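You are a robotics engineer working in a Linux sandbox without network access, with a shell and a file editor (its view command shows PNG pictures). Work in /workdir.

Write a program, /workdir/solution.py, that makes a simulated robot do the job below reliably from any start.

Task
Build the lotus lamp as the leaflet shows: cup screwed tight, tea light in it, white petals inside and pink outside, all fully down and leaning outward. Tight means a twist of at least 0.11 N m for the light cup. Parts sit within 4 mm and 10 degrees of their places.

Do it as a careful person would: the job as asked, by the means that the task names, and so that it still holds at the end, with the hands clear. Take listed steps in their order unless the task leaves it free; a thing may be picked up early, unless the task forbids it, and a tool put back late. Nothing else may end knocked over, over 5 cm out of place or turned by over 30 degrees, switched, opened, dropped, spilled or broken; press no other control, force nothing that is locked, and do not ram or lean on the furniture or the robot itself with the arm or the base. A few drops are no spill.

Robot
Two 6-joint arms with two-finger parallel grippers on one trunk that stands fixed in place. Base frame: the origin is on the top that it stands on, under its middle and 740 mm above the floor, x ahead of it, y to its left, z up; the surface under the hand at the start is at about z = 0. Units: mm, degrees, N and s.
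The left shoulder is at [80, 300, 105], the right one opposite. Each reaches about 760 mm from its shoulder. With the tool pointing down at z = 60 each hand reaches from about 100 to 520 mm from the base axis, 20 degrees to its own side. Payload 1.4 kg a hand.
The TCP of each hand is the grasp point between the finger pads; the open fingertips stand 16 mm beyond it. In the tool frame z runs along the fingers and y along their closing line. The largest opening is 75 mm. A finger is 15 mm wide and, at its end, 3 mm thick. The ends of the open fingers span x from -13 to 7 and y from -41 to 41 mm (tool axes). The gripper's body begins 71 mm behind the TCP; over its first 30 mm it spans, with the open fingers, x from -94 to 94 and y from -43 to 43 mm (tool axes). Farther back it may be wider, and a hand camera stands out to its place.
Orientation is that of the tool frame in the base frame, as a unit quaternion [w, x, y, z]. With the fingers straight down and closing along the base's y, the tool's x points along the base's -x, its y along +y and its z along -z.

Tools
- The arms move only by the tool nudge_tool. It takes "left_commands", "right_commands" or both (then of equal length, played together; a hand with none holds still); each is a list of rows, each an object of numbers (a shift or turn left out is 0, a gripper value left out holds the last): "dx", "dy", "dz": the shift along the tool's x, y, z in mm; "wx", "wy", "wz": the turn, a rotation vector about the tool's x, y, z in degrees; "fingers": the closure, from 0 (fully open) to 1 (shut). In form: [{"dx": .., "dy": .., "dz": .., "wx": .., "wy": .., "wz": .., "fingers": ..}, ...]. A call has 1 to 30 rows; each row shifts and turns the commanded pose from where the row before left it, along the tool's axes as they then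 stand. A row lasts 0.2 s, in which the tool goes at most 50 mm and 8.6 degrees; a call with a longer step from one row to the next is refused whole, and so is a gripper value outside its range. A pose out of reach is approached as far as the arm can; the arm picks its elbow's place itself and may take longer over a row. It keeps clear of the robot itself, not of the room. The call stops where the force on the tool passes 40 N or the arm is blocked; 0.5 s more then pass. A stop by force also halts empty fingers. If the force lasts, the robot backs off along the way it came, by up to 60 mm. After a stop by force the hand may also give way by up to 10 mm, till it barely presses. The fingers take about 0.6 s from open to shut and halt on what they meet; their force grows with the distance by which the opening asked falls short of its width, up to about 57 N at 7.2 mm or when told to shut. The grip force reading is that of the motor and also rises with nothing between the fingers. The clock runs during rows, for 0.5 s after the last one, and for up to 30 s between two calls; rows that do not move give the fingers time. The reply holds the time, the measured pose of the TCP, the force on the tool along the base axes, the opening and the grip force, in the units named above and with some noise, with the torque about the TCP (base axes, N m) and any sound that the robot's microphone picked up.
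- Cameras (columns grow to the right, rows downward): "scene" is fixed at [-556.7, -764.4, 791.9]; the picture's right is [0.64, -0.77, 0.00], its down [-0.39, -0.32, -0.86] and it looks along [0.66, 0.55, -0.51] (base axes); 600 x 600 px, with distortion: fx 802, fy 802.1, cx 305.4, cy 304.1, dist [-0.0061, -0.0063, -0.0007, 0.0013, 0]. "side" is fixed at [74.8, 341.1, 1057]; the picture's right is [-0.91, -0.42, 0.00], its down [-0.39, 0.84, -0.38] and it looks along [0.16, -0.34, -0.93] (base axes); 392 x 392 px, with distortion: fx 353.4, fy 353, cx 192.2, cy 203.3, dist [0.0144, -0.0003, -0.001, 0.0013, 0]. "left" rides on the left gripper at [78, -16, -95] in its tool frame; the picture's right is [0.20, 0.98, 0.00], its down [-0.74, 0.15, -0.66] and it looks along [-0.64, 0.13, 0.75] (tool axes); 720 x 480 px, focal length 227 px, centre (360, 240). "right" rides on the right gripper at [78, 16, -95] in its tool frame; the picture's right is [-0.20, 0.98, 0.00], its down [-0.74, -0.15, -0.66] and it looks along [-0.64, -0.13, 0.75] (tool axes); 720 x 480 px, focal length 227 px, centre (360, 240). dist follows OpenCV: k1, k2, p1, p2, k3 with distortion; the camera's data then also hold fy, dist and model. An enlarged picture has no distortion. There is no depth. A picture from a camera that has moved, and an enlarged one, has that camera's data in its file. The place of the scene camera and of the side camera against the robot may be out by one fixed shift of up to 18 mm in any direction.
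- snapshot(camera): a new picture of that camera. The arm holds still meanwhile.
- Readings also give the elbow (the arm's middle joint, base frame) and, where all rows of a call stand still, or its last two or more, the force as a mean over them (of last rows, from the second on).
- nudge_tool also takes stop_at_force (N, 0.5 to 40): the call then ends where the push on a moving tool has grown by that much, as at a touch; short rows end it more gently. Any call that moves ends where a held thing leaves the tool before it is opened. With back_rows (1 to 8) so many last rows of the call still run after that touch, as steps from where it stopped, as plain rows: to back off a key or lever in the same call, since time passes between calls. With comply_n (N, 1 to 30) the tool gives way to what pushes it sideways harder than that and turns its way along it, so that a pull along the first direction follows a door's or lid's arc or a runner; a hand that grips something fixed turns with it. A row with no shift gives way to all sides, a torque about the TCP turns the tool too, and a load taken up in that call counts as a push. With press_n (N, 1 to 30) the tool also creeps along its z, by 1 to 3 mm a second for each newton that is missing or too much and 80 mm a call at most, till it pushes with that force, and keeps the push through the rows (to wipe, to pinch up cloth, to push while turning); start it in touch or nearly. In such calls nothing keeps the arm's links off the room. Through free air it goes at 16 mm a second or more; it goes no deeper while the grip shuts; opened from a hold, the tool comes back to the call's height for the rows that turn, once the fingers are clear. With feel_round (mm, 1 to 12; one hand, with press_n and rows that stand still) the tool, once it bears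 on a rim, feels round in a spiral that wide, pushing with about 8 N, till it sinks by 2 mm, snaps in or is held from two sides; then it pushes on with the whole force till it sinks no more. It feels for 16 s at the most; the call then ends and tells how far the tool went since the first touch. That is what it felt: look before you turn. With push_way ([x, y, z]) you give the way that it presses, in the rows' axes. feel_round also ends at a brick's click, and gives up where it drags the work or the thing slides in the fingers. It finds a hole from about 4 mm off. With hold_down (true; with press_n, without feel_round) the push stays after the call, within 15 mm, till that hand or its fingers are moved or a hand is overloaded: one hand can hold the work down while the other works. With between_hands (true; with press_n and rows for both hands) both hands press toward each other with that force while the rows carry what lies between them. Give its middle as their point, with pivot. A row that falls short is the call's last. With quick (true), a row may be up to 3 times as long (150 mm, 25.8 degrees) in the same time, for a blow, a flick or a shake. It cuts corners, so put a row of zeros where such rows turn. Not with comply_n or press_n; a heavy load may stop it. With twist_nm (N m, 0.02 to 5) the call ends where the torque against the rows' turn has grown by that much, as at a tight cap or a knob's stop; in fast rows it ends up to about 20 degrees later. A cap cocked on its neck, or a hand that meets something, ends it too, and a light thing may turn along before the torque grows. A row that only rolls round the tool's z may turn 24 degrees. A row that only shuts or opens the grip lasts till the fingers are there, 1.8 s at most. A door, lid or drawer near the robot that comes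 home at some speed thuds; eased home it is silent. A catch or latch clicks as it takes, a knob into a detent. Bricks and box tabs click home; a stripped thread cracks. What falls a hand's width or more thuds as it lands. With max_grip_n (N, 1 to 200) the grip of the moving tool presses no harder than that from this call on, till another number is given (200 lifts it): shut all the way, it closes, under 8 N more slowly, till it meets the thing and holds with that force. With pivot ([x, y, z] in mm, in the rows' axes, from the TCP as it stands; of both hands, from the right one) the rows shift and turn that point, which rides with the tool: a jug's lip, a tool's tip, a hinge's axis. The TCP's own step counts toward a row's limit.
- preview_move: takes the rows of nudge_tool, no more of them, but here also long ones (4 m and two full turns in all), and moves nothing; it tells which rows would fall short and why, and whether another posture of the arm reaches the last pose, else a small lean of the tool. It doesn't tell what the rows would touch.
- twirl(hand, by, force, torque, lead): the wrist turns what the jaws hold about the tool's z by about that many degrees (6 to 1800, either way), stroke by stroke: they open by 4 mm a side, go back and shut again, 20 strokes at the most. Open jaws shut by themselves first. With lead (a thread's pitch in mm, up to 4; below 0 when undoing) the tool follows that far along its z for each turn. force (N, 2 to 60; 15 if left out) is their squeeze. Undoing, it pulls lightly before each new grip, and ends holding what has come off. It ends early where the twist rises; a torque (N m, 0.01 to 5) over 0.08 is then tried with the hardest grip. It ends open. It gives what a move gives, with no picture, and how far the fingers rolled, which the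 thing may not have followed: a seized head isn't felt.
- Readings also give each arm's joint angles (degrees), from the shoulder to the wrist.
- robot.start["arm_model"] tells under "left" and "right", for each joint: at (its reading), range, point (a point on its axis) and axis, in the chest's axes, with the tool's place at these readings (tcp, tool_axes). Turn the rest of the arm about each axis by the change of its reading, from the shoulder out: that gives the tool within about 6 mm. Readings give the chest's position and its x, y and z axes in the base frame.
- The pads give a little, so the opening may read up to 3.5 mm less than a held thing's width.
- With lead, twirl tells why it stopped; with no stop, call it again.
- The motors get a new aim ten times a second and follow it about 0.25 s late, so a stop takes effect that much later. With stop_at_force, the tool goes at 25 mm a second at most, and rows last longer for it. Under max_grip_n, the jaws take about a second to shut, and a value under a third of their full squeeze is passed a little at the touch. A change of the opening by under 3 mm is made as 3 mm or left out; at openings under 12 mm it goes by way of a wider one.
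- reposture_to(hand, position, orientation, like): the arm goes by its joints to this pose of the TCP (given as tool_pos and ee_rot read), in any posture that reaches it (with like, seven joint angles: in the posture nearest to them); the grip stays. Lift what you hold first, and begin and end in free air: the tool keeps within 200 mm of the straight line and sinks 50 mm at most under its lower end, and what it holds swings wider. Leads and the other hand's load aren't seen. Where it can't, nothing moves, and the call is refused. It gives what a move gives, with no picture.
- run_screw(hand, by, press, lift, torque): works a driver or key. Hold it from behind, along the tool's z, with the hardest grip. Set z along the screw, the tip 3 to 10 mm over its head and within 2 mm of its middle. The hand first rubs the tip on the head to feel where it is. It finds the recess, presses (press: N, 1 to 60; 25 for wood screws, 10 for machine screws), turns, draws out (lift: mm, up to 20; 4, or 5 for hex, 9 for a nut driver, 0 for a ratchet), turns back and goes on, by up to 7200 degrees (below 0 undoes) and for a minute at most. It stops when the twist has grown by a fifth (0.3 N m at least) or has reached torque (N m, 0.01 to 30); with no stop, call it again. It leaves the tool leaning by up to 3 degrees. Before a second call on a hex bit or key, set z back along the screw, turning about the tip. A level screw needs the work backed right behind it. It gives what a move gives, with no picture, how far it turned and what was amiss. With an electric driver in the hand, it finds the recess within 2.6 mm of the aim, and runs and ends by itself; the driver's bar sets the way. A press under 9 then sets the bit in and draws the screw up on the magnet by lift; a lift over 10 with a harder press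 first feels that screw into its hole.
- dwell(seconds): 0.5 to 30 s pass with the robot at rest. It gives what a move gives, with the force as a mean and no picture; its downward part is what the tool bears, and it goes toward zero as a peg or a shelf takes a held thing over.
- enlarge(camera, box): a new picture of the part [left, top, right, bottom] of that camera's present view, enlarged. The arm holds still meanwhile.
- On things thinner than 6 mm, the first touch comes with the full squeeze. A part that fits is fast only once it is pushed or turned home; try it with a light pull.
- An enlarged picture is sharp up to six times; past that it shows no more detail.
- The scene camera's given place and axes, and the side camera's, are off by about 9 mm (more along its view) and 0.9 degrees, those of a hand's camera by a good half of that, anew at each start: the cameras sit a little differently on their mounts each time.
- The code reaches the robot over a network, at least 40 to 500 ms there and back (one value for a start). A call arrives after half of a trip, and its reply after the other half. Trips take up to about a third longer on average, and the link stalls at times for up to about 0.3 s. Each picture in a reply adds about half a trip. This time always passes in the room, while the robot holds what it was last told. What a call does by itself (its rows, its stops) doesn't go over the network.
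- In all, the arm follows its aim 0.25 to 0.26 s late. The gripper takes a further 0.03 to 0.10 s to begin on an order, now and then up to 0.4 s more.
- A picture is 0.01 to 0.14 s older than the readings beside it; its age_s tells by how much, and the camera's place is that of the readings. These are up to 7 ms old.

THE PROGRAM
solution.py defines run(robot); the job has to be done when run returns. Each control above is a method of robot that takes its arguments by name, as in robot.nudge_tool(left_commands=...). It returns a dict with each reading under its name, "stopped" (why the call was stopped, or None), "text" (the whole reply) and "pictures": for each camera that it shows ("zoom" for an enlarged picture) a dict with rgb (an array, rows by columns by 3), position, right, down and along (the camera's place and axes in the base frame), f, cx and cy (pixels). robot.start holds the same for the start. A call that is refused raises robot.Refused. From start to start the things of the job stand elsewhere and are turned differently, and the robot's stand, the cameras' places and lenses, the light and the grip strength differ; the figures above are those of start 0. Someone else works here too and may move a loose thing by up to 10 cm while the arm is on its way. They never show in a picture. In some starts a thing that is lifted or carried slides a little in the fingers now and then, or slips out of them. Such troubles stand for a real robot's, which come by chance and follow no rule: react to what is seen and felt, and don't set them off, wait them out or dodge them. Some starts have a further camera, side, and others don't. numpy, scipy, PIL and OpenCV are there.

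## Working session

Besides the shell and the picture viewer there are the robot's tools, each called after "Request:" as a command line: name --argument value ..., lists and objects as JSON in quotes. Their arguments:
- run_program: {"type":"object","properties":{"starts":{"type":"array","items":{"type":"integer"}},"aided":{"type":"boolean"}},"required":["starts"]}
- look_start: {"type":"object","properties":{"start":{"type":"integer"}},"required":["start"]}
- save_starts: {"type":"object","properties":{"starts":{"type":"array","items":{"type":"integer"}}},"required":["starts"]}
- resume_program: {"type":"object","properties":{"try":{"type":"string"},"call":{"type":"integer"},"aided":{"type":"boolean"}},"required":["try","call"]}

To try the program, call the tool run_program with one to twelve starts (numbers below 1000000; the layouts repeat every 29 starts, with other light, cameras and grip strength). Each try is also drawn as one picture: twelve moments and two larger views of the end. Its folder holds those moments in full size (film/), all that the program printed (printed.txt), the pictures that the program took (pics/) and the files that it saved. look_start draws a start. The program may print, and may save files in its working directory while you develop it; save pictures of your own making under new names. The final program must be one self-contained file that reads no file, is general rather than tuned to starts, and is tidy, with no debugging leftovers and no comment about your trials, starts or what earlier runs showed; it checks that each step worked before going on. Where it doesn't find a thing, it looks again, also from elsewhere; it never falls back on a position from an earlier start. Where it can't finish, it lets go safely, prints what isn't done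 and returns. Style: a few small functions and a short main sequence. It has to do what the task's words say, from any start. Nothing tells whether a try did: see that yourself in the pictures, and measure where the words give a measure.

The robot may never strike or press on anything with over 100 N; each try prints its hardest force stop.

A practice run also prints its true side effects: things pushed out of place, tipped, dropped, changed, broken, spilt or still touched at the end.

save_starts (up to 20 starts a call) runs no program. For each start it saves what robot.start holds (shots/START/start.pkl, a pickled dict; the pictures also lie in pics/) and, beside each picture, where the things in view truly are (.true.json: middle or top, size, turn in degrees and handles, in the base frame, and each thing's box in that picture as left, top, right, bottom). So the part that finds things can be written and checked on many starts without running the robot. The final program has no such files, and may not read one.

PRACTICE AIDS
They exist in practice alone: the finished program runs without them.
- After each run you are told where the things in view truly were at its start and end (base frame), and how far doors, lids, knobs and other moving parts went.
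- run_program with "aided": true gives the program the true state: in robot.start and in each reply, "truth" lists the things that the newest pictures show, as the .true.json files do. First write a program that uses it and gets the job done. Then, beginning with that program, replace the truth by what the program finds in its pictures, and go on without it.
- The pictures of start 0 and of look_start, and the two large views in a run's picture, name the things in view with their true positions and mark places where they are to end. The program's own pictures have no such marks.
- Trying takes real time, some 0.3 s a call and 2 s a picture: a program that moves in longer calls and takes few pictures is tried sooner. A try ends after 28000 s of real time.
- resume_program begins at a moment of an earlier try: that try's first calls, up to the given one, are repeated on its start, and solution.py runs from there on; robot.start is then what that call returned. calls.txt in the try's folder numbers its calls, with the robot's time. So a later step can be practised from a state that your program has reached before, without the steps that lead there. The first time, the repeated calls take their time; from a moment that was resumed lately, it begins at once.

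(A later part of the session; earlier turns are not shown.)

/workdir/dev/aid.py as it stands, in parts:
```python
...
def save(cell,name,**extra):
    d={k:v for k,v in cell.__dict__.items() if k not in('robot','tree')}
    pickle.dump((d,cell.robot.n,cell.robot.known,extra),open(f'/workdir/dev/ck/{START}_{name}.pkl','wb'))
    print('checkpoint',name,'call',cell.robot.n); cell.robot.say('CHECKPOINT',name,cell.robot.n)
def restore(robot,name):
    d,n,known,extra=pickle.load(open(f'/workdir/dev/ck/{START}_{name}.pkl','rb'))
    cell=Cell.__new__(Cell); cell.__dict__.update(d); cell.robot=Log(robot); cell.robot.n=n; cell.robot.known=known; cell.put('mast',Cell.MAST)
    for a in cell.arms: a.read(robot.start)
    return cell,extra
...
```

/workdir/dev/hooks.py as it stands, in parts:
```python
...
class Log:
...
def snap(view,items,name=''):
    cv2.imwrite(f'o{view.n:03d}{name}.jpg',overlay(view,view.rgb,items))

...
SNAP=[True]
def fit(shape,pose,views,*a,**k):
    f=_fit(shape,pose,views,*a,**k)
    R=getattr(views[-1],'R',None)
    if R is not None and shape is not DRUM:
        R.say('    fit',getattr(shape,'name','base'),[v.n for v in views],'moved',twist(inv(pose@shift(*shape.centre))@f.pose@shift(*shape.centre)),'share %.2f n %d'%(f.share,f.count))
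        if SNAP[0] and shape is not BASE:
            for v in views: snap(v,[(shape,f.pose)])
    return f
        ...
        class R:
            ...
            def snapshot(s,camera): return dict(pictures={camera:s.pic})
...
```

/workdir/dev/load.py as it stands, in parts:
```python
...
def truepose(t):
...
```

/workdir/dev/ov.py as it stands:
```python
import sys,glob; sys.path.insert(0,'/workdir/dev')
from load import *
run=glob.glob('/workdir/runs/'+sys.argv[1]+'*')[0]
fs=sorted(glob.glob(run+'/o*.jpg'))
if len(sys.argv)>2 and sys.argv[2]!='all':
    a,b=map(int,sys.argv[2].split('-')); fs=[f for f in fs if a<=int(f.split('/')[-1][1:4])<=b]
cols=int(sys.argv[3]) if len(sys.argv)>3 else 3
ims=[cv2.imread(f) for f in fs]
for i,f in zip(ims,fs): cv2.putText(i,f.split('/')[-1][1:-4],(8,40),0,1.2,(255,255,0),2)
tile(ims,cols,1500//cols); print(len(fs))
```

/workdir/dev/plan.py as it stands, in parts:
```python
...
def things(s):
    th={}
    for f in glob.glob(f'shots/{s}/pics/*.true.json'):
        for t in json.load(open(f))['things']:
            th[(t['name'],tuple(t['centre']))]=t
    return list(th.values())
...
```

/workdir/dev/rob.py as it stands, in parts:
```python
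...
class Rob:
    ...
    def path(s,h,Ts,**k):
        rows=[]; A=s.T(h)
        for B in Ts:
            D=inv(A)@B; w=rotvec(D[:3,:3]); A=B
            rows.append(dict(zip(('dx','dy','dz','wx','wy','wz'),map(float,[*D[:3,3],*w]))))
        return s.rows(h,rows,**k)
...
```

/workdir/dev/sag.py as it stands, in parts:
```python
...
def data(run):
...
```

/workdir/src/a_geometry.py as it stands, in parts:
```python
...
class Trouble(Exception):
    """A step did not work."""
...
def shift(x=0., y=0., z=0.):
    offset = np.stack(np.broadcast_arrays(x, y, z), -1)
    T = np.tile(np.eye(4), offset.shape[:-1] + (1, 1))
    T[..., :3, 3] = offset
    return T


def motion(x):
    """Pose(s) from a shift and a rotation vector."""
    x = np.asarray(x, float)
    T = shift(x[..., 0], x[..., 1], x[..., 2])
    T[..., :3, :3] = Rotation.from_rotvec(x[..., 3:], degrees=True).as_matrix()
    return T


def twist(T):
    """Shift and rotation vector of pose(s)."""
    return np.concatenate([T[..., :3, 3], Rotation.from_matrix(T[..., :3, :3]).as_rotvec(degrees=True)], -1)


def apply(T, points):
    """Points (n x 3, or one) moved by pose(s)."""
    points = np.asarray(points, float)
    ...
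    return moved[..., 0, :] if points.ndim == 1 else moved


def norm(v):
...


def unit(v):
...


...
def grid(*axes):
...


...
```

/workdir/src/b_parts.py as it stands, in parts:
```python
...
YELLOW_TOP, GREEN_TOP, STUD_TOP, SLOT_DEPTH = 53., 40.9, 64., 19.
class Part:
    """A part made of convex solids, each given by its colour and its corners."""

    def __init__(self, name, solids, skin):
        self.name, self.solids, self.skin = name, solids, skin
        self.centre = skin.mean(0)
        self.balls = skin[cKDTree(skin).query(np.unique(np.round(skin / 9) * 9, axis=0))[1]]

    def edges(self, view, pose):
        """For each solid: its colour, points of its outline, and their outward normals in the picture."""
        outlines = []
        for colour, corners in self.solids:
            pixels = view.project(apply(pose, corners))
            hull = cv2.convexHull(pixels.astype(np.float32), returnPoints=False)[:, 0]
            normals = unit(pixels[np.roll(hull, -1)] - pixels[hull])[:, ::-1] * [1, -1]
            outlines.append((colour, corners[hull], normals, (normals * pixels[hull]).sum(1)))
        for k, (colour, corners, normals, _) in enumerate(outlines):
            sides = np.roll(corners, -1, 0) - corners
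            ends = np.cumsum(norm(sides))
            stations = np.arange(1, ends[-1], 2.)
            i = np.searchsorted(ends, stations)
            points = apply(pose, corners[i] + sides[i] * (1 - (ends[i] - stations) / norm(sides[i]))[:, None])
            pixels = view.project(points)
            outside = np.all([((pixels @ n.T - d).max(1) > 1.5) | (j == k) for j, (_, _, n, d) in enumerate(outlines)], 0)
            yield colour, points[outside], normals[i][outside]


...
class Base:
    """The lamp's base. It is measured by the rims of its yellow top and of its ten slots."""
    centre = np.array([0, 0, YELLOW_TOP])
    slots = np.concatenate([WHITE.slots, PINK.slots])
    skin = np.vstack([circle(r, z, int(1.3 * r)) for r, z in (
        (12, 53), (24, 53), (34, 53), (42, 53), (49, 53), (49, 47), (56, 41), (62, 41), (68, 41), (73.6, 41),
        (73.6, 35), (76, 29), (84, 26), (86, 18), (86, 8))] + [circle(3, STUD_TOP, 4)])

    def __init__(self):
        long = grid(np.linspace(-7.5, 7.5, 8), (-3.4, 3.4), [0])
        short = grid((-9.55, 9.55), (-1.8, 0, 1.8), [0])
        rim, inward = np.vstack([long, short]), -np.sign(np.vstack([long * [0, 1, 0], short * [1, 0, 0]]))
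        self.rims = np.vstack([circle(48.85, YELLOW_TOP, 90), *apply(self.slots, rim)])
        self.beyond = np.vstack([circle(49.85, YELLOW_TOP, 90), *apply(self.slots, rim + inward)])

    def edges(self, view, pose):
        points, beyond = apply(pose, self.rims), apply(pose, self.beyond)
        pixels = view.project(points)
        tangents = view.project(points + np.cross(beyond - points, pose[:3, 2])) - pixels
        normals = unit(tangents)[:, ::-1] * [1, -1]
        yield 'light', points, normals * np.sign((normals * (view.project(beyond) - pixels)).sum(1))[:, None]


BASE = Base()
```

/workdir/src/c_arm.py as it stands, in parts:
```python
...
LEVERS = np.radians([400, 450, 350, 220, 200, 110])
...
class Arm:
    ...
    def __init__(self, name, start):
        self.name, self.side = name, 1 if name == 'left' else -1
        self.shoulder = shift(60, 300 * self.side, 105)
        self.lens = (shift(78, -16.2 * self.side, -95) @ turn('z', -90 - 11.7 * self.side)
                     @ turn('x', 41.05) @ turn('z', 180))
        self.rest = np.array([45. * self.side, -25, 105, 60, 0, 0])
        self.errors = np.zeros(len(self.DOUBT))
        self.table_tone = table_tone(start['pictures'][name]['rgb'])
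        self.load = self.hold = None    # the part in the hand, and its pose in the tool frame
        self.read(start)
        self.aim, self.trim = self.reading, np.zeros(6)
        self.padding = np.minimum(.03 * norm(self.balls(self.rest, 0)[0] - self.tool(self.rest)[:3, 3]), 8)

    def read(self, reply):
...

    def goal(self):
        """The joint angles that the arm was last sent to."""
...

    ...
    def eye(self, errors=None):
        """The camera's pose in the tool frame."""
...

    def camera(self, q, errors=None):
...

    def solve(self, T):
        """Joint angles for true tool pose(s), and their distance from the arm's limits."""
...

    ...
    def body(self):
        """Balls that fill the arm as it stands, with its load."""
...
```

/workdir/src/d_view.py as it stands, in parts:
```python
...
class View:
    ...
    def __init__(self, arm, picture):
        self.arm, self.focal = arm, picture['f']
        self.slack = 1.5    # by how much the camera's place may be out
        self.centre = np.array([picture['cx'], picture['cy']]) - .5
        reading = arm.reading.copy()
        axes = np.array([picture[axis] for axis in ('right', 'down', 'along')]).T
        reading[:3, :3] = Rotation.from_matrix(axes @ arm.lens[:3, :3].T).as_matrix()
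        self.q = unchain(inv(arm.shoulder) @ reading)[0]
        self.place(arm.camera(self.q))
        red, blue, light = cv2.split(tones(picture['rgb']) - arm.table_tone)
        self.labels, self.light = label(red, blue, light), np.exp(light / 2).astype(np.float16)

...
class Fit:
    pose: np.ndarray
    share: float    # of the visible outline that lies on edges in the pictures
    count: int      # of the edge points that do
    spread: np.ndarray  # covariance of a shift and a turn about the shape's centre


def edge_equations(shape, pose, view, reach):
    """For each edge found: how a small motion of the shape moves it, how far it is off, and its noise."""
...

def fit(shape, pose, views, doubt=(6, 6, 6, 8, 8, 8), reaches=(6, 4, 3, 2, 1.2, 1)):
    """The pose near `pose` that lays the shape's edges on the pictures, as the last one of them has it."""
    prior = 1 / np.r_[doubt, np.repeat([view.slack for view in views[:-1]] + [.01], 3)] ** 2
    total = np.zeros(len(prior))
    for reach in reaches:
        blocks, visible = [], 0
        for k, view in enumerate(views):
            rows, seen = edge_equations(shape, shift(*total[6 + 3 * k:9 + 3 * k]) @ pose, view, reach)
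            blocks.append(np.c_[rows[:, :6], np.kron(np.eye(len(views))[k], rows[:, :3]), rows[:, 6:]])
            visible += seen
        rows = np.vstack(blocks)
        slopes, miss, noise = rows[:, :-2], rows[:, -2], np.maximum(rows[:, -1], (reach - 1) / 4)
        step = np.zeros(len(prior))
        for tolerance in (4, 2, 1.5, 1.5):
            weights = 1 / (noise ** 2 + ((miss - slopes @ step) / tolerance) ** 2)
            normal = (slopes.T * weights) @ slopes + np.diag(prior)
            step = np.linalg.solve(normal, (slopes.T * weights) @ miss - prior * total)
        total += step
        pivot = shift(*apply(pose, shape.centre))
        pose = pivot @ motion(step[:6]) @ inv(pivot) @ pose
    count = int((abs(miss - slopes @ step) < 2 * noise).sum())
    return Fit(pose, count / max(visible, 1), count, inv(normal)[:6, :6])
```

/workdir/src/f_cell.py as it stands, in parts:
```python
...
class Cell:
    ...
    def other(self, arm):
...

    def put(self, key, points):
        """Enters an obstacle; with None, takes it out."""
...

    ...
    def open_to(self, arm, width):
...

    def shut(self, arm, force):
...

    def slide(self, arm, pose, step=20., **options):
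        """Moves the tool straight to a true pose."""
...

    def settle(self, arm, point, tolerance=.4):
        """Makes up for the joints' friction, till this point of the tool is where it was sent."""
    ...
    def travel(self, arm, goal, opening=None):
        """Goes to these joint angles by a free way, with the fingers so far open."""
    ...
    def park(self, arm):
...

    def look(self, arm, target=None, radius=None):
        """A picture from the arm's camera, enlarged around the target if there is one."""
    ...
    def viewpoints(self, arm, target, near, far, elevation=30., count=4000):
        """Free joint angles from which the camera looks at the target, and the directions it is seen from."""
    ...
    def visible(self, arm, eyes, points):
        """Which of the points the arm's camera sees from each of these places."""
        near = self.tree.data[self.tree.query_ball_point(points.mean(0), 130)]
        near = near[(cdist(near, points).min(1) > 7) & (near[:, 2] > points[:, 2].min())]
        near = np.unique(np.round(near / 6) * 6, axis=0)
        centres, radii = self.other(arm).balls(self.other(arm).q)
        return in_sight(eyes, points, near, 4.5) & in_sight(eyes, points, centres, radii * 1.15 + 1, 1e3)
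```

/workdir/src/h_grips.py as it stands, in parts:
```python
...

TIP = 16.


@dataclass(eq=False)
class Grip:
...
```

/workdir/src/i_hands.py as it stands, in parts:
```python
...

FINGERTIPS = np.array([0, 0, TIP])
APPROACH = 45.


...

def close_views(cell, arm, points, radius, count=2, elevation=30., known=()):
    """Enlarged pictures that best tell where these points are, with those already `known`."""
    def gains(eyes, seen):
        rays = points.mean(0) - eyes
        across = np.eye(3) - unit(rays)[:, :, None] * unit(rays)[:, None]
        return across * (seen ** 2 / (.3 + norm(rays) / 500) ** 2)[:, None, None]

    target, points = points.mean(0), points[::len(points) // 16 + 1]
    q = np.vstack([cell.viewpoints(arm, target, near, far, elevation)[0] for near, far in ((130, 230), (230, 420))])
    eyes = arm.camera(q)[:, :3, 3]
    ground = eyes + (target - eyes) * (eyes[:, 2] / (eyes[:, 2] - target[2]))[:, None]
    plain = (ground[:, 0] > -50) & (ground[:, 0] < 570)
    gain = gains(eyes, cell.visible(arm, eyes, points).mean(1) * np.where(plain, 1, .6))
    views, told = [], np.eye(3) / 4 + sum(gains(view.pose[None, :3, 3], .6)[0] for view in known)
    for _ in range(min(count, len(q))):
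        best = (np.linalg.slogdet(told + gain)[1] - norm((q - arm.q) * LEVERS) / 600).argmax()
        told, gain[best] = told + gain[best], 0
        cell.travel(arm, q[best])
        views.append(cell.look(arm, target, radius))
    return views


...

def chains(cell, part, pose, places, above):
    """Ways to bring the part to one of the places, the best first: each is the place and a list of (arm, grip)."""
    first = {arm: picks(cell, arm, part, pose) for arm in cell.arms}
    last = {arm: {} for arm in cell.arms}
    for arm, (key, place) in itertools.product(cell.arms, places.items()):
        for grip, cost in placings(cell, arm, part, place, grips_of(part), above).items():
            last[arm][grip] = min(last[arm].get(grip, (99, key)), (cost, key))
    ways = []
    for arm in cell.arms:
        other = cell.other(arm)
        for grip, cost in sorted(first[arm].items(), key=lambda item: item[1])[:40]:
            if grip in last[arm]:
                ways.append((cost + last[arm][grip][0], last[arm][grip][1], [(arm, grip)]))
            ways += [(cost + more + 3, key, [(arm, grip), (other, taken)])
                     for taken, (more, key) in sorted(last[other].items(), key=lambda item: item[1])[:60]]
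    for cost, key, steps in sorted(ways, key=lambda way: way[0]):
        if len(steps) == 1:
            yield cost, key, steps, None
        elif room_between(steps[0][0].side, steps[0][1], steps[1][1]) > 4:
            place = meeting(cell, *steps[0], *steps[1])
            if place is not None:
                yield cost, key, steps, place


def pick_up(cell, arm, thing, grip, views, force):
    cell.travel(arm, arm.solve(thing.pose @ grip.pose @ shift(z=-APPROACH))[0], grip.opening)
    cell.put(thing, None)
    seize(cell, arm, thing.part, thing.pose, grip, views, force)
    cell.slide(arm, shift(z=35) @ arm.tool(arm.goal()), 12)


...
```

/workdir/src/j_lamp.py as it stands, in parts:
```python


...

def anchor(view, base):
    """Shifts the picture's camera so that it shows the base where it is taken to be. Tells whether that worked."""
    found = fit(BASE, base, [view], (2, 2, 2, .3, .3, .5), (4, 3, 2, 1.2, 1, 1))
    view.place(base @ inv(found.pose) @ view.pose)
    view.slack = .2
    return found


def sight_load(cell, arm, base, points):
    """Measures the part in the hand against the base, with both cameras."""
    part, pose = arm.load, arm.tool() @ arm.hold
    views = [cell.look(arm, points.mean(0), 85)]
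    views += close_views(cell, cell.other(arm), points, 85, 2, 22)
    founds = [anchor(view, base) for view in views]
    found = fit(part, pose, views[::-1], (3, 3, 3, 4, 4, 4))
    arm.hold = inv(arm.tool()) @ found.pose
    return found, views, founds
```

```bash
cd /workdir; python - <<'E'
s=open('src/d_view.py').read()
a=s.index('def fit(')
s=s[:a]+'''def fit(shape, pose, views, doubt=(6, 6, 6, 8, 8, 8), reaches=(6, 4, 3, 2, 1.2, 1)):
    """The pose near `pose` that lays the shape's edges on the pictures. `doubt` tells how far off it may be
    (standard deviations, or a covariance), and each view's slack how far off its camera may be."""
    doubt = np.asarray(doubt, float)
    prior = np.diag(1 / np.repeat([1., 1.] + [view.slack for view in views], 3) ** 2)
    prior[:6, :6] = inv(doubt if doubt.ndim == 2 else np.diag(doubt ** 2))
    total = np.zeros(len(prior))
    for reach in reaches:
        blocks, visible = [], 0
        for k, view in enumerate(views):
            rows, seen = edge_equations(shape, shift(*total[6 + 3 * k:9 + 3 * k]) @ pose, view, reach)
            blocks.append(np.c_[rows[:, :6], np.kron(np.eye(len(views))[k], rows[:, :3]), rows[:, 6:]])
            visible += seen
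        rows = np.vstack(blocks)
        slopes, miss, noise = rows[:, :-2], rows[:, -2], np.maximum(rows[:, -1], (reach - 1) / 4)
        step = np.zeros(len(prior))
        for tolerance in (4, 2, 1.5, 1.5):
            weights = 1 / (noise ** 2 + ((miss - slopes @ step) / tolerance) ** 2) / shape.redundancy
            normal = (slopes.T * weights) @ slopes + prior
            step = np.linalg.solve(normal, (slopes.T * weights) @ miss - prior @ total)
        total += step
        pivot = shift(*apply(pose, shape.centre))
        pose = pivot @ motion(step[:6]) @ inv(pivot) @ pose
    count = int((abs(miss - slopes @ step) < 2 * noise).sum())
    return Fit(pose, count / max(visible, 1), count, inv(normal)[:6, :6], total[6:].reshape(-1, 3))
'''
s=s.replace("self.slack = 1.5    #","self.slack = .01    #")
s=s.replace("about the shape's centre\n","about the shape's centre\n    shifts: np.ndarray  # of the shape in each view, within its slack\n")
open('src/d_view.py','w').write(s)
s=open('src/b_parts.py').read()
s=s.replace('''its colour and its corners."""
''','''its colour and its corners."""
    redundancy = 4      # so many neighbouring edge points share their errors
''').replace('''    centre = np.array([0, 0, YELLOW_TOP])''','''    centre, redundancy = np.array([0, 0, YELLOW_TOP]), 1''')
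open('src/b_parts.py','w').write(s)

s=open('src/h_grips.py').read()
s=s.replace('''TIP = 16.
''','''TIP = 16.
PLAY = {'wall': (2, .3, 2, .7, 2, .7), 'tab edges': (2.5, .4, 2.5, 1.5, 6, 2), 'tab faces': (2.5, .4, 2.5, 1, 6, 1),
        'blade edges': (2.5, .7, 2.5, 4, 8, 4), 'blade faces': (2.5, .5, 2.5, 1.5, 6, 1.5)}
''')
open('src/h_grips.py','w').write(s)

s=open('src/f_cell.py').read()
s=s.replace('''        near = self.tree.data[self.tree.query_ball_point(points.mean(0), 130)]
''','''        near = [apply(body.tool() @ body.hold, body.load.skin) for body in self.arms if body.load]
        near = np.vstack(near + [self.tree.data[self.tree.query_ball_point(points.mean(0), 130)]])
''')
open('src/f_cell.py','w').write(s)

s=open('src/c_arm.py').read()
s=s.replace("self.load = self.hold = None    # the part in the hand, and its pose in the tool frame","self.load = self.grip = self.hold = None    # the part in the hand, how it is held, its pose in the tool frame")
open('src/c_arm.py','w').write(s)

s=open('src/i_hands.py').read()
a=s.index('def close_views'); b=s.index('def chains'); c=s.index('def pick_up')
s=s[:a]+'''def plain_behind(eyes, points):
    """For each eye and point: whether the point is seen against the table, not the leaflet or the room."""
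    rays = points - eyes[:, None]
    ground = points + rays * (points[:, 2] / np.maximum(-rays[..., 2], 1e-3))[..., None]
    return (ground[..., 0] > -50) & (ground[..., 0] < 580) & (abs(ground[..., 1]) < 700)


def close_views(cell, arm, points, radius, count=2, elevation=30., known=()):
    """Enlarged pictures that best tell where these points are, beyond what the `known` views tell."""
    def gains(eyes, seen):
        rays = target - eyes
        across = np.eye(3) - unit(rays)[:, :, None] * unit(rays)[:, None]
        return across * (seen ** 2 / (.3 + norm(rays) / 500) ** 2)[:, None, None]

    target, points = points.mean(0), points[::len(points) // 20 + 1]
    q = np.vstack([cell.viewpoints(arm, target, near, far, elevation)[0] for near, far in ((130, 230), (230, 420))])
    eyes = arm.camera(q)[:, :3, 3]
    gain = gains(eyes, (cell.visible(arm, eyes, points) * (.3 + .7 * plain_behind(eyes, points))).mean(1))
    views, told = [], np.eye(3) / 4 + sum(gains(view.pose[None, :3, 3], .5)[0] for view in known)
    for _ in range(min(count, len(q))):
        best = (np.linalg.slogdet(told + gain)[1] - norm((q - arm.q) * LEVERS) / 800).argmax()
        told, gain[best] = told + gain[best], 0
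        cell.travel(arm, q[best])
        views.append(cell.look(arm, target, radius))
        views[-1].slack = 1.2
    return views


def sure(found):
    return found.share > .6 and found.count > 30


def measure(cell, arm, part, pose, doubt=(6, 6, 6, 8, 8, 8)):
    """The part's pose from two close looks, and these."""
    views = close_views(cell, arm, apply(pose, part.balls), norm(part.skin - part.centre).max() + 18)
    found = fit(part, pose, views, doubt)
    if not sure(found):
        raise Trouble('the %s is not where it was' % part.name)
    return found.pose, views


def play(arm, more=(1.5, 1.5, 1.5, .5, .5, .5)):
    """Covariance of the pose of the part in the hand: it may shift and turn between the pads."""
    tool = arm.tool()
    lever = apply(tool @ arm.hold, arm.load.centre) - apply(tool, PADS)
    slopes = np.kron(np.eye(2), tool[:3, :3])
    slopes[:3, 3:] = np.radians(np.cross(tool[:3, :3].T, lever)).T
    return (slopes * np.square(PLAY[arm.grip.name])) @ slopes.T + np.diag(np.square(more))


def seize(cell, arm, part, pose, grip, views, force):
    """From the approach pose: looks once more, moves in and shuts the fingers on the part."""
    view = cell.look(arm, apply(pose, part.centre), norm(part.skin - part.centre).max() + 10)
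    if plain_behind(view.pose[None, :3, 3], apply(pose, part.balls)).mean() > .7:
        view.slack = .4
        pose = fit(part, pose, views + [view], (3, 3, 3, 2, 2, 2), (4, 3, 2, 1.2, 1)).pose
    cell.slide(arm, pose @ grip.pose @ shift(z=-10), 12)
    cell.slide(arm, pose @ grip.pose, 4)
    cell.settle(arm, FINGERTIPS, 1.2)
    cell.shut(arm, force)
    if not -4.5 < arm.width - grip.width < 2.5:
        raise Trouble('the fingers missed the %s' % part.name)
    pads = shift(*PADS)
    slid = twist(inv(arm.tool() @ pads) @ pose @ grip.pose @ pads) * [1, 0, 1, 0, 1, 0]
    arm.load, arm.grip, arm.hold = part, grip, pads @ motion(slid) @ inv(grip.pose @ pads)


'''+s[b:c]+'''def pick_up(cell, arm, thing, grip, views):
    cell.travel(arm, arm.solve(thing.pose @ grip.pose @ shift(z=-APPROACH))[0], grip.opening)
    cell.put(thing, None)
    seize(cell, arm, thing.part, thing.pose, grip, views, GENTLE)
    cell.slide(arm, shift(z=35) @ arm.tool(arm.goal()), 12)


def let_go(cell, arm, opening, back=APPROACH):
    cell.open_to(arm, opening)
    arm.load = None
    cell.slide(arm, arm.tool(arm.goal()) @ shift(z=-back), 15)


def hand_over(cell, giver, taker, taken, place):
    part = giver.load
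    cell.park(taker)
    cell.travel(giver, giver.solve(place @ giver.grip.pose)[0])
    pose, views = measure(cell, taker, part, giver.tool() @ giver.hold, play(giver, (2, 2, 2, 1, 1, 1)))
    giver.hold = inv(giver.tool()) @ pose
    cell.travel(taker, taker.solve(pose @ taken.pose @ shift(z=-APPROACH))[0], taken.opening)
    seize(cell, taker, part, pose, taken, views, GENTLE)
    let_go(cell, giver, giver.grip.opening)
'''
s=s.replace('''FINGERTIPS = np.array([0, 0, TIP])
APPROACH = 45.
''','''FINGERTIPS, PADS = np.array([0, 0, TIP]), np.array([0, 0, TIP - 5])
APPROACH = 45.
GENTLE, FIRM = 12., 22.     # grip forces: a petal bears the first from two hands at once
''')
open('src/i_hands.py','w').write(s)
s=open('src/j_lamp.py').read()
s=s.replace("found = fit(part, pose, views[::-1], (3, 3, 3, 4, 4, 4))","found = fit(part, pose, views, play(arm))")
s=s.replace('''    found = fit(BASE, base, [view], (2, 2, 2, .3''','''    view.slack = .01
    found = fit(BASE, base, [view], (2, 2, 2, .3''')
open('src/j_lamp.py','w').write(s)
s=open('dev/hooks.py').read()
s=s.replace("for v in views: snap(v,[(shape,f.pose)])","for v,d in zip(views,f.shifts): snap(v,[(shape,shift(*d)@f.pose)])")
s=s.replace("'share %.2f n %d'%(f.share,f.count))","'share %.2f n %d'%(f.share,f.count),'shifts',norm(f.shifts).round(1))")
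open('dev/hooks.py','w').write(s)
E
cat >> dev/aid.py <<'E'
def rel(R,seat,G=None):
    """true pose of the petal nearest to a seat, in the true seat's frame"""
    R.snapshot(camera='side') if 'side' in R.cams else R.snapshot(camera='scene')
    B=[truepose(t)[1] for t in R.truth if t['name']=='lotus base']
    c=[t for t in R.truth if t['name']=='lotus petal']
    if not c or not B: return None
    t=min(c,key=lambda t:norm(np.array(t['centre'])-seat[:3,3]-[0,0,50])); part,P=truepose(t)
    S=B[0]@part.slots@shift(z=-SLOT_DEPTH); S=S[norm(S[:,:3,3]-seat[:3,3]).argmin()]
    V=np.vstack([c for _,c in part.solids]); c=(V.max(0)+V.min(0))/2
    return 'centre off',(apply(inv(S),np.array(t['centre']))-c).round(1).tolist(),'yaw',round((t['yaw']-twist(S)[5]+180)%360-180),'tilt',t['tilt']
Log.cams=('side',)
E
cat > solution.py <<'E'
import sys
sys.path.insert(0,'/workdir/dev')
from aid import *
def run(robot):
    cell,X=restore(robot,'light'); R=cell.robot; base=X['base']; G=X['G']; things=X['things']
    L,Rt=cell.arms; cell.park(L)
    t=min(things,key=lambda t:norm(t.pose[:2,3]-(442,-354))); things.remove(t); part=t.part
    t.pose,views=measure(cell,Rt,part,t.pose); cell.put(t,None)
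    places={i:base@s@shift(z=-SLOT_DEPTH) for i,s in enumerate(part.slots)}
    c,key,steps,pl=next(chains(cell,part,t.pose,places,45)); print(c,key,[(a.name,g.name) for a,g in steps])
    cell.put(t,apply(t.pose,part.skin))
    pick_up(cell,steps[0][0],t,steps[0][1],views)
    hand_over(cell,steps[0][0],*steps[1],pl)
    arm,grip=steps[-1]; seat=places[key]; cell.shut(arm,FIRM)
    cell.park(cell.other(arm))
    at=lambda z: shift(z=z)@seat@inv(arm.hold)
    cell.travel(arm,arm.solve(at(45))[0]); cell.slide(arm,at(27),6)
    tab=apply(seat,grid((-9,0,9),(-3,3),(21,30,45)))
    f,views,fs=sight_load(cell,arm,base,tab); print('rel',twist(inv(seat)@f.pose),f.share,rel(R,seat))
    save(cell,'hover',base=base,G=G,things=things,seat=seat,who=arm.name)
    for z in (24,21,17,12,6,0,-3,-6):
        cell.slide(arm,at(z),3); print(z,twist(inv(seat)@arm.tool()@arm.hold).round(1),arm.force,*rel(R,seat))
    let_go(cell,arm,grip.width+8,35); print(rel(R,seat))
    cell.put(key,apply(seat,part.skin))
    save(cell,'one',base=base,G=G,things=things,used=[(part,key)])
E
```

```text
(no output)
```

Request:
resume_program --try "019_start0" --call 180 --aided true

```text
start 0: the program ran to its end; ended at 389 s after 57 calls; force stops 0; side effects: lo inner2 broken; picture: runs/028_start0/film.png
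truly, at the start (base frame, mm): lotus base middle [387.0, 7.0, 32.0], turned 94.0 degrees; lotus petal middle [273.0, 288.0, 24.0], turned -112.0 degrees; lotus petal middle [301.0, 412.0, 4.0], turned 36.0 degrees; lotus petal middle [165.0, -50.0, 4.0], turned -142.0 degrees; lotus petal middle [499.0, 151.0, 4.0], turned 177.0 degrees; lotus petal middle [349.0, 134.0, 23.0], turned -2.0 degrees; lotus petal middle [531.0, -272.0, 4.0], turned -66.0 degrees; lotus petal middle [104.0, -152.0, 11.0], turned 57.0 degrees; lotus petal middle [401.0, -358.0, 11.0], turned -80.0 degrees; lotus petal middle [206.0, -285.0, 4.0], turned 92.0 degrees; lotus petal middle [206.0, -148.0, 11.0], turned -162.0 degrees; battery tea light middle [248.0, 9.0, 23.0], turned -107.0 degrees; light cup middle [195.0, 187.0, 14.0], turned -120.0 degrees; petal rack middle [347.0, 225.0, 14.0], turned -90.0 degrees; petal rack middle [347.0, -225.0, 14.0], turned -90.0 degrees; tail feather middle [407.0, -457.0, 10.0], turned -2.0 degrees
truly, at the end (base frame, mm): lotus base middle [387.0, 8.0, 32.0], turned 93.0 degrees; lotus petal middle [273.0, 288.0, 24.0], turned -112.0 degrees; lotus petal middle [301.0, 412.0, 4.0], turned 36.0 degrees; lotus petal middle [165.0, -50.0, 4.0], turned -142.0 degrees; lotus petal middle [499.0, 151.0, 4.0], turned 177.0 degrees; lotus petal middle [348.0, 134.0, 23.0], turned -2.0 degrees; lotus petal middle [531.0, -272.0, 4.0], turned -66.0 degrees; lotus petal middle [104.0, -152.0, 11.0], turned 57.0 degrees; lotus petal middle [349.0, -23.0, 79.0], turned 132.0 degrees; lotus petal middle [206.0, -285.0, 4.0], turned 92.0 degrees; lotus petal middle [206.0, -148.0, 11.0], turned -162.0 degrees; battery tea light middle [387.0, 8.0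, 92.0], turned -103.0 degrees; light cup middle [387.0, 8.0, 67.0], turned 149.0 degrees; petal rack middle [347.0, -225.0, 14.0], turned -90.0 degrees; petal rack middle [347.0, 225.0, 14.0], turned -90.0 degrees; leaflet middle [646.0, 0.0, 133.0], turned -90.0 degrees
5.343789844583014 3 [('right', 'tab edges'), ('left', 'blade faces')]
rel [-0.59 -0.02 30.68 -2.11  0.5  -1.39] 0.4439461883408072 ('centre off', [-1.4, 0.4, 28.3], 'yaw', 2, 'tilt', 1)
checkpoint hover call 218
24 [ 0.2  0.  25.7 -0.5  0.2  0.1] [-0.1  0.1  2.1] centre off [-0.7, -0.3, 24.3] yaw 3 tilt 2
21 [ 0.4 -0.4 23.1 -0.5  0.2  0.1] [-0.9  0.3  2.2] centre off [-0.7, -0.3, 21.3] yaw 3 tilt 2
17 [-0.8 -0.6 18.9 -0.4  0.2  0.2] [-1.3  0.8  1.6] centre off [-2.1, -0.4, 17.3] yaw 3 tilt 2
12 [-0.1 -0.8 13.9 -0.4  0.2  0.2] [-0.5  0.   1.2] centre off [-1.3, -1.1, 12.3] yaw 3 tilt 2
6 [-0.1 -0.   7.8 -0.5  0.2  0.1] [0.5 1.3 1.2] centre off [-1.3, -1.1, 6.3] yaw 3 tilt 2
0 [-0.6 -0.5  2.4 -0.3  0.2  0.2] [-1.  -0.2  2.7] centre off [-1.3, -1.1, 0.3] yaw 3 tilt 2
-3 [-1.  -0.1  1.6 -0.4  0.3  0.1] [-2.5  2.1  8.8] centre off [-2.1, -0.4, 0.3] yaw 3 tilt 2
-6 [-2.5  0.1  1.2 -0.4  0.7  0.2] [-3.6  3.9 10.5] centre off [-2.7, -1.2, 0.3] yaw 4 tilt 2
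('centre off', [-0.2, 1.9, -0.7], 'yaw', 3, 'tilt', 3)
checkpoint one call 237
```

```bash
cd /workdir; cut -c1-200 runs/028_start0/log.txt | grep -v '^    lag' | sed -n '11,60p'; python dev/ov.py 028 195-230; cat > solution.py <<'E'
def run(robot):
    robot.dwell(seconds=.5)
E
```

```text
#192 t=332.7 nudge_tool right n=1  [432.3, -355.7, 25.0] F [-0.6, 0.4, -1.7] M [0.01, -0.04, 0.04] w 30.2 0.1 
#193 t=333.6 nudge_tool right n=1  [431.1, -356.4, 24.7] F [0.6, 0.7, 0.0] M [-0.01, 0.01, -0.04] w 30.2 0.0 
#194 t=335.5 nudge_tool right n=1 {'max_grip_n': 12.0} [430.6, -356.2, 24.4] F [1.7, -0.1, -0.6] M [-0.02, 0.01, -0.03] w 16.9 13.3 
#195 t=336.7 nudge_tool right n=3  [430.3, -356.7, 58.5] F [0.9, 0.6, -3.1] M [-0.02, -0.03, -0.02] w 16.9 13.9 
#196 t=340.9 nudge_tool right n=17  [360.2, -32.6, 183.4] F [2.8, 2.6, 2.2] M [-0.05, -0.02, -0.03] w 16.9 13.1 
#197 t=344.1 nudge_tool left n=12  [395.2, 32.2, 212.8] F [-4.0, 0.8, -4.1] M [0.03, -0.1, -0.05] w 49.7 0.0 
#199 t=345.9 nudge_tool left n=5  [348.4, 40.1, 199.8] F [4.4, -1.0, 1.6] M [0.09, -0.05, -0.03] w 49.7 0.0 
    fit white petal [198, 200] moved [ 0.86 -2.45 -0.64  0.52  0.66  0.18] share 0.94 n 161 shifts [1.5 1.2]
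#201 t=348.7 nudge_tool left n=1  [348.6, 39.6, 201.4] F [0.6, -0.7, 0.6] M [0.01, 0.0, -0.02] w 19.8 0.1 
#202 t=355.0 nudge_tool left n=28  [283.8, 4.0, 187.1] F [0.2, -0.7, 0.8] M [0.01, 0.04, -0.06] w 19.8 0.0 
#204 t=356.4 nudge_tool left n=3  [318.5, -1.8, 185.4] F [-1.8, 2.0, -0.4] M [0.05, 0.05, 0.05] w 19.8 0.0 
#205 t=357.6 nudge_tool left n=3  [327.5, -4.7, 185.3] F [-1.7, 2.6, 0.1] M [0.02, 0.0, -0.03] w 19.8 0.0 
#206 t=359.7 nudge_tool left n=1 {'max_grip_n': 12.0} [328.2, -5.3, 186.7] F [0.6, 0.1, -0.4] M [-0.05, -0.07, -0.09] w 5.0 12.3 
#207 t=360.7 nudge_tool right n=1  [359.7, -33.0, 183.2] F [0.0, 0.1, -0.4] M [0.01, 0.01, 0.0] w 29.9 0.1 
#208 t=362.1 nudge_tool right n=4  [348.3, -48.0, 221.5] F [1.1, 1.6, -1.3] M [0.03, -0.05, -0.02] w 29.9 0.1 
#209 t=363.4 nudge_tool left n=1 {'max_grip_n': 22.0} [328.6, -5.0, 186.1] F [-0.6, -1.2, -0.2] M [-0.04, 0.02, 0.0] w 4.7 21.9 
#210 t=366.3 nudge_tool right n=11  [246.1, -483.9, 231.3] F [2.3, -1.7, 1.8] M [0.01, 0.0, -0.04] w 29.9 0.0 
#211 t=370.0 nudge_tool left n=15  [347.5, -9.2, 150.3] F [-0.7, -0.7, 0.7] M [-0.01, 0.03, 0.05] w 4.7 21.4 
#212 t=371.2 nudge_tool left n=3  [346.8, -8.3, 130.8] F [0.6, 0.9, 0.8] M [0.01, 0.05, -0.01] w 4.7 22.0 
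#214 t=374.4 nudge_tool right n=11  [331.8, -91.0, 107.4] F [-0.9, -0.1, 1.3] M [-0.04, 0.05, -0.01] w 29.9 0.2 
#216 t=377.4 nudge_tool right n=11  [345.9, -78.5, 155.1] F [-4.1, 0.8, -1.5] M [-0.04, -0.03, -0.04] w 29.9 0.1 
    fit base [213] moved [-0.93 -1.26 -0.19 -0.05 -0.09  0.15] share 0.72 n 196 shifts [0.]
    fit base [215] moved [-0.81 -1.78 -0.71 -0.03  0.08 -0.05] share 0.83 n 221 shifts [0.]
    fit base [217] moved [-1.24 -1.38  0.15 -0.07  0.05 -0.13] share 0.76 n 198 shifts [0.]
    fit white petal [213, 215, 217] moved [-1.03  0.74  1.44 -2.26  0.18 -2.01] share 0.44 n 99 shifts [0.1 0.1 0.2]
CHECKPOINT hover 218
#219 t=378.9 nudge_tool left n=2  [347.8, -7.1, 125.0] F [-0.1, 0.1, 2.1] M [0.01, 0.03, -0.06] w 4.7 21.6 
#221 t=379.9 nudge_tool left n=1  [348.0, -6.7, 122.4] F [-0.9, 0.3, 2.2] M [0.03, 0.0, 0.02] w 4.7 20.8 
#223 t=381.1 nudge_tool left n=2  [348.9, -7.5, 118.2] F [-1.3, 0.8, 1.6] M [0.06, -0.01, 0.0] w 4.7 21.5 
#225 t=382.2 nudge_tool left n=2  [348.6, -6.9, 113.2] F [-0.5, 0.0, 1.2] M [0.03, -0.02, 0.0] w 4.7 21.7 
#227 t=383.4 nudge_tool left n=2  [347.9, -7.5, 107.0] F [0.5, 1.3, 1.2] M [0.07, 0.02, 0.01] w 4.7 21.4 
#229 t=384.6 nudge_tool left n=2  [348.6, -7.5, 101.6] F [-1.0, -0.2, 2.7] M [0.06, 0.01, -0.02] w 4.7 21.2 
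#231 t=385.6 nudge_tool left n=1  [348.5, -8.0, 100.7] F [-2.5, 2.1, 8.8] M [0.14, 0.08, -0.04] w 4.7 21.1 
#233 t=386.6 nudge_tool left n=1  [348.9, -9.0, 100.2] F [-3.6, 3.9, 10.5] M [0.17, 0.07, 0.0] w 4.7 22.0 
#235 t=387.8 nudge_tool left n=1  [349.1, -7.3, 95.5] F [-0.7, 0.2, 0.8] M [0.05, -0.02, -0.02] w 13.7 0.2 
#236 t=389.0 nudge_tool left n=3  [334.5, 11.2, 118.3] F [1.4, -3.5, 0.0] M [-0.04, -0.04, 0.01] w 13.7 0.1 
CHECKPOINT one 237
5
```

View /workdir/dev/v.png

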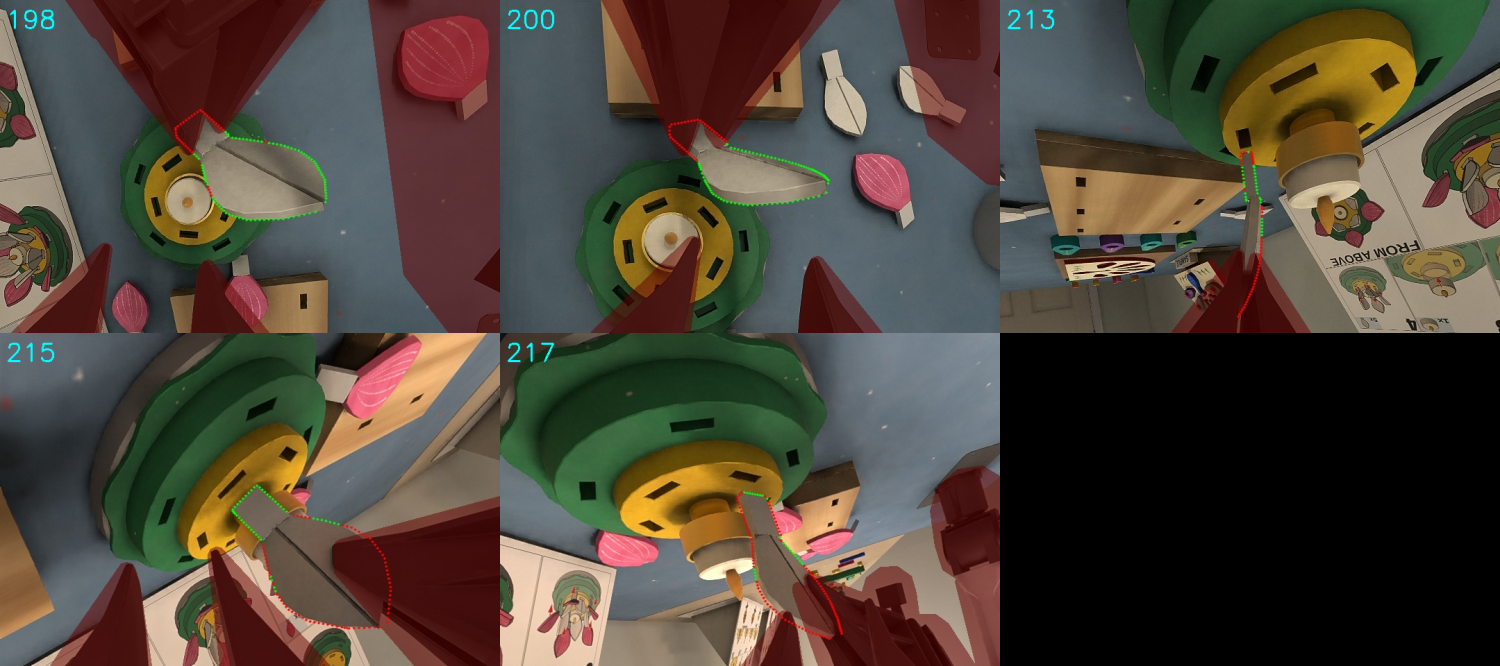

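Request:
resume_program --try "028_start0" --call 218

```text
start 0: the program ran to its end; ended at 379 s after 1 calls; force stops 0; side effects: lo inner2 broken; lo inner2 is still touched; picture: runs/029_start0/film.png
truly, at the start (base frame, mm): lotus base middle [387.0, 7.0, 32.0], turned 94.0 degrees; lotus petal middle [273.0, 288.0, 24.0], turned -112.0 degrees; lotus petal middle [301.0, 412.0, 4.0], turned 36.0 degrees; lotus petal middle [165.0, -50.0, 4.0], turned -142.0 degrees; lotus petal middle [499.0, 151.0, 4.0], turned 177.0 degrees; lotus petal middle [349.0, 134.0, 23.0], turned -2.0 degrees; lotus petal middle [531.0, -272.0, 4.0], turned -66.0 degrees; lotus petal middle [104.0, -152.0, 11.0], turned 57.0 degrees; lotus petal middle [401.0, -358.0, 11.0], turned -80.0 degrees; lotus petal middle [206.0, -285.0, 4.0], turned 92.0 degrees; lotus petal middle [206.0, -148.0, 11.0], turned -162.0 degrees; battery tea light middle [248.0, 9.0, 23.0], turned -107.0 degrees; light cup middle [195.0, 187.0, 14.0], turned -120.0 degrees; petal rack middle [347.0, 225.0, 14.0], turned -90.0 degrees; petal rack middle [347.0, -225.0, 14.0], turned -90.0 degrees; tail feather middle [407.0, -457.0, 10.0], turned -2.0 degrees
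truly, at the end (base frame, mm): lotus base middle [387.0, 8.0, 32.0], turned 93.0 degrees; lotus petal middle [273.0, 288.0, 24.0], turned -112.0 degrees; lotus petal middle [301.0, 412.0, 4.0], turned 36.0 degrees; lotus petal middle [165.0, -50.0, 4.0], turned -142.0 degrees; lotus petal middle [499.0, 151.0, 4.0], turned 177.0 degrees; lotus petal middle [348.0, 134.0, 23.0], turned -2.0 degrees; lotus petal middle [531.0, -272.0, 4.0], turned -66.0 degrees; lotus petal middle [104.0, -152.0, 11.0], turned 57.0 degrees; lotus petal middle [351.0, -23.0, 107.0], turned 131.0 degrees; lotus petal middle [206.0, -285.0, 4.0], turned 92.0 degrees; lotus petal middle [206.0, -148.0, 11.0], turned -162.0 degrees; battery tea light middle [386.0, 8.0, 92.0], turned -103.0 degrees; light cup middle [387.0, 8.0, 67.0], turned 149.0 degrees; petal rack middle [347.0, -225.0, 14.0], turned -90.0 degrees; petal rack middle [347.0, 225.0, 14.0], turned -90.0 degrees; leaflet middle [646.0, 0.0, 133.0], turned -90.0 degrees
```

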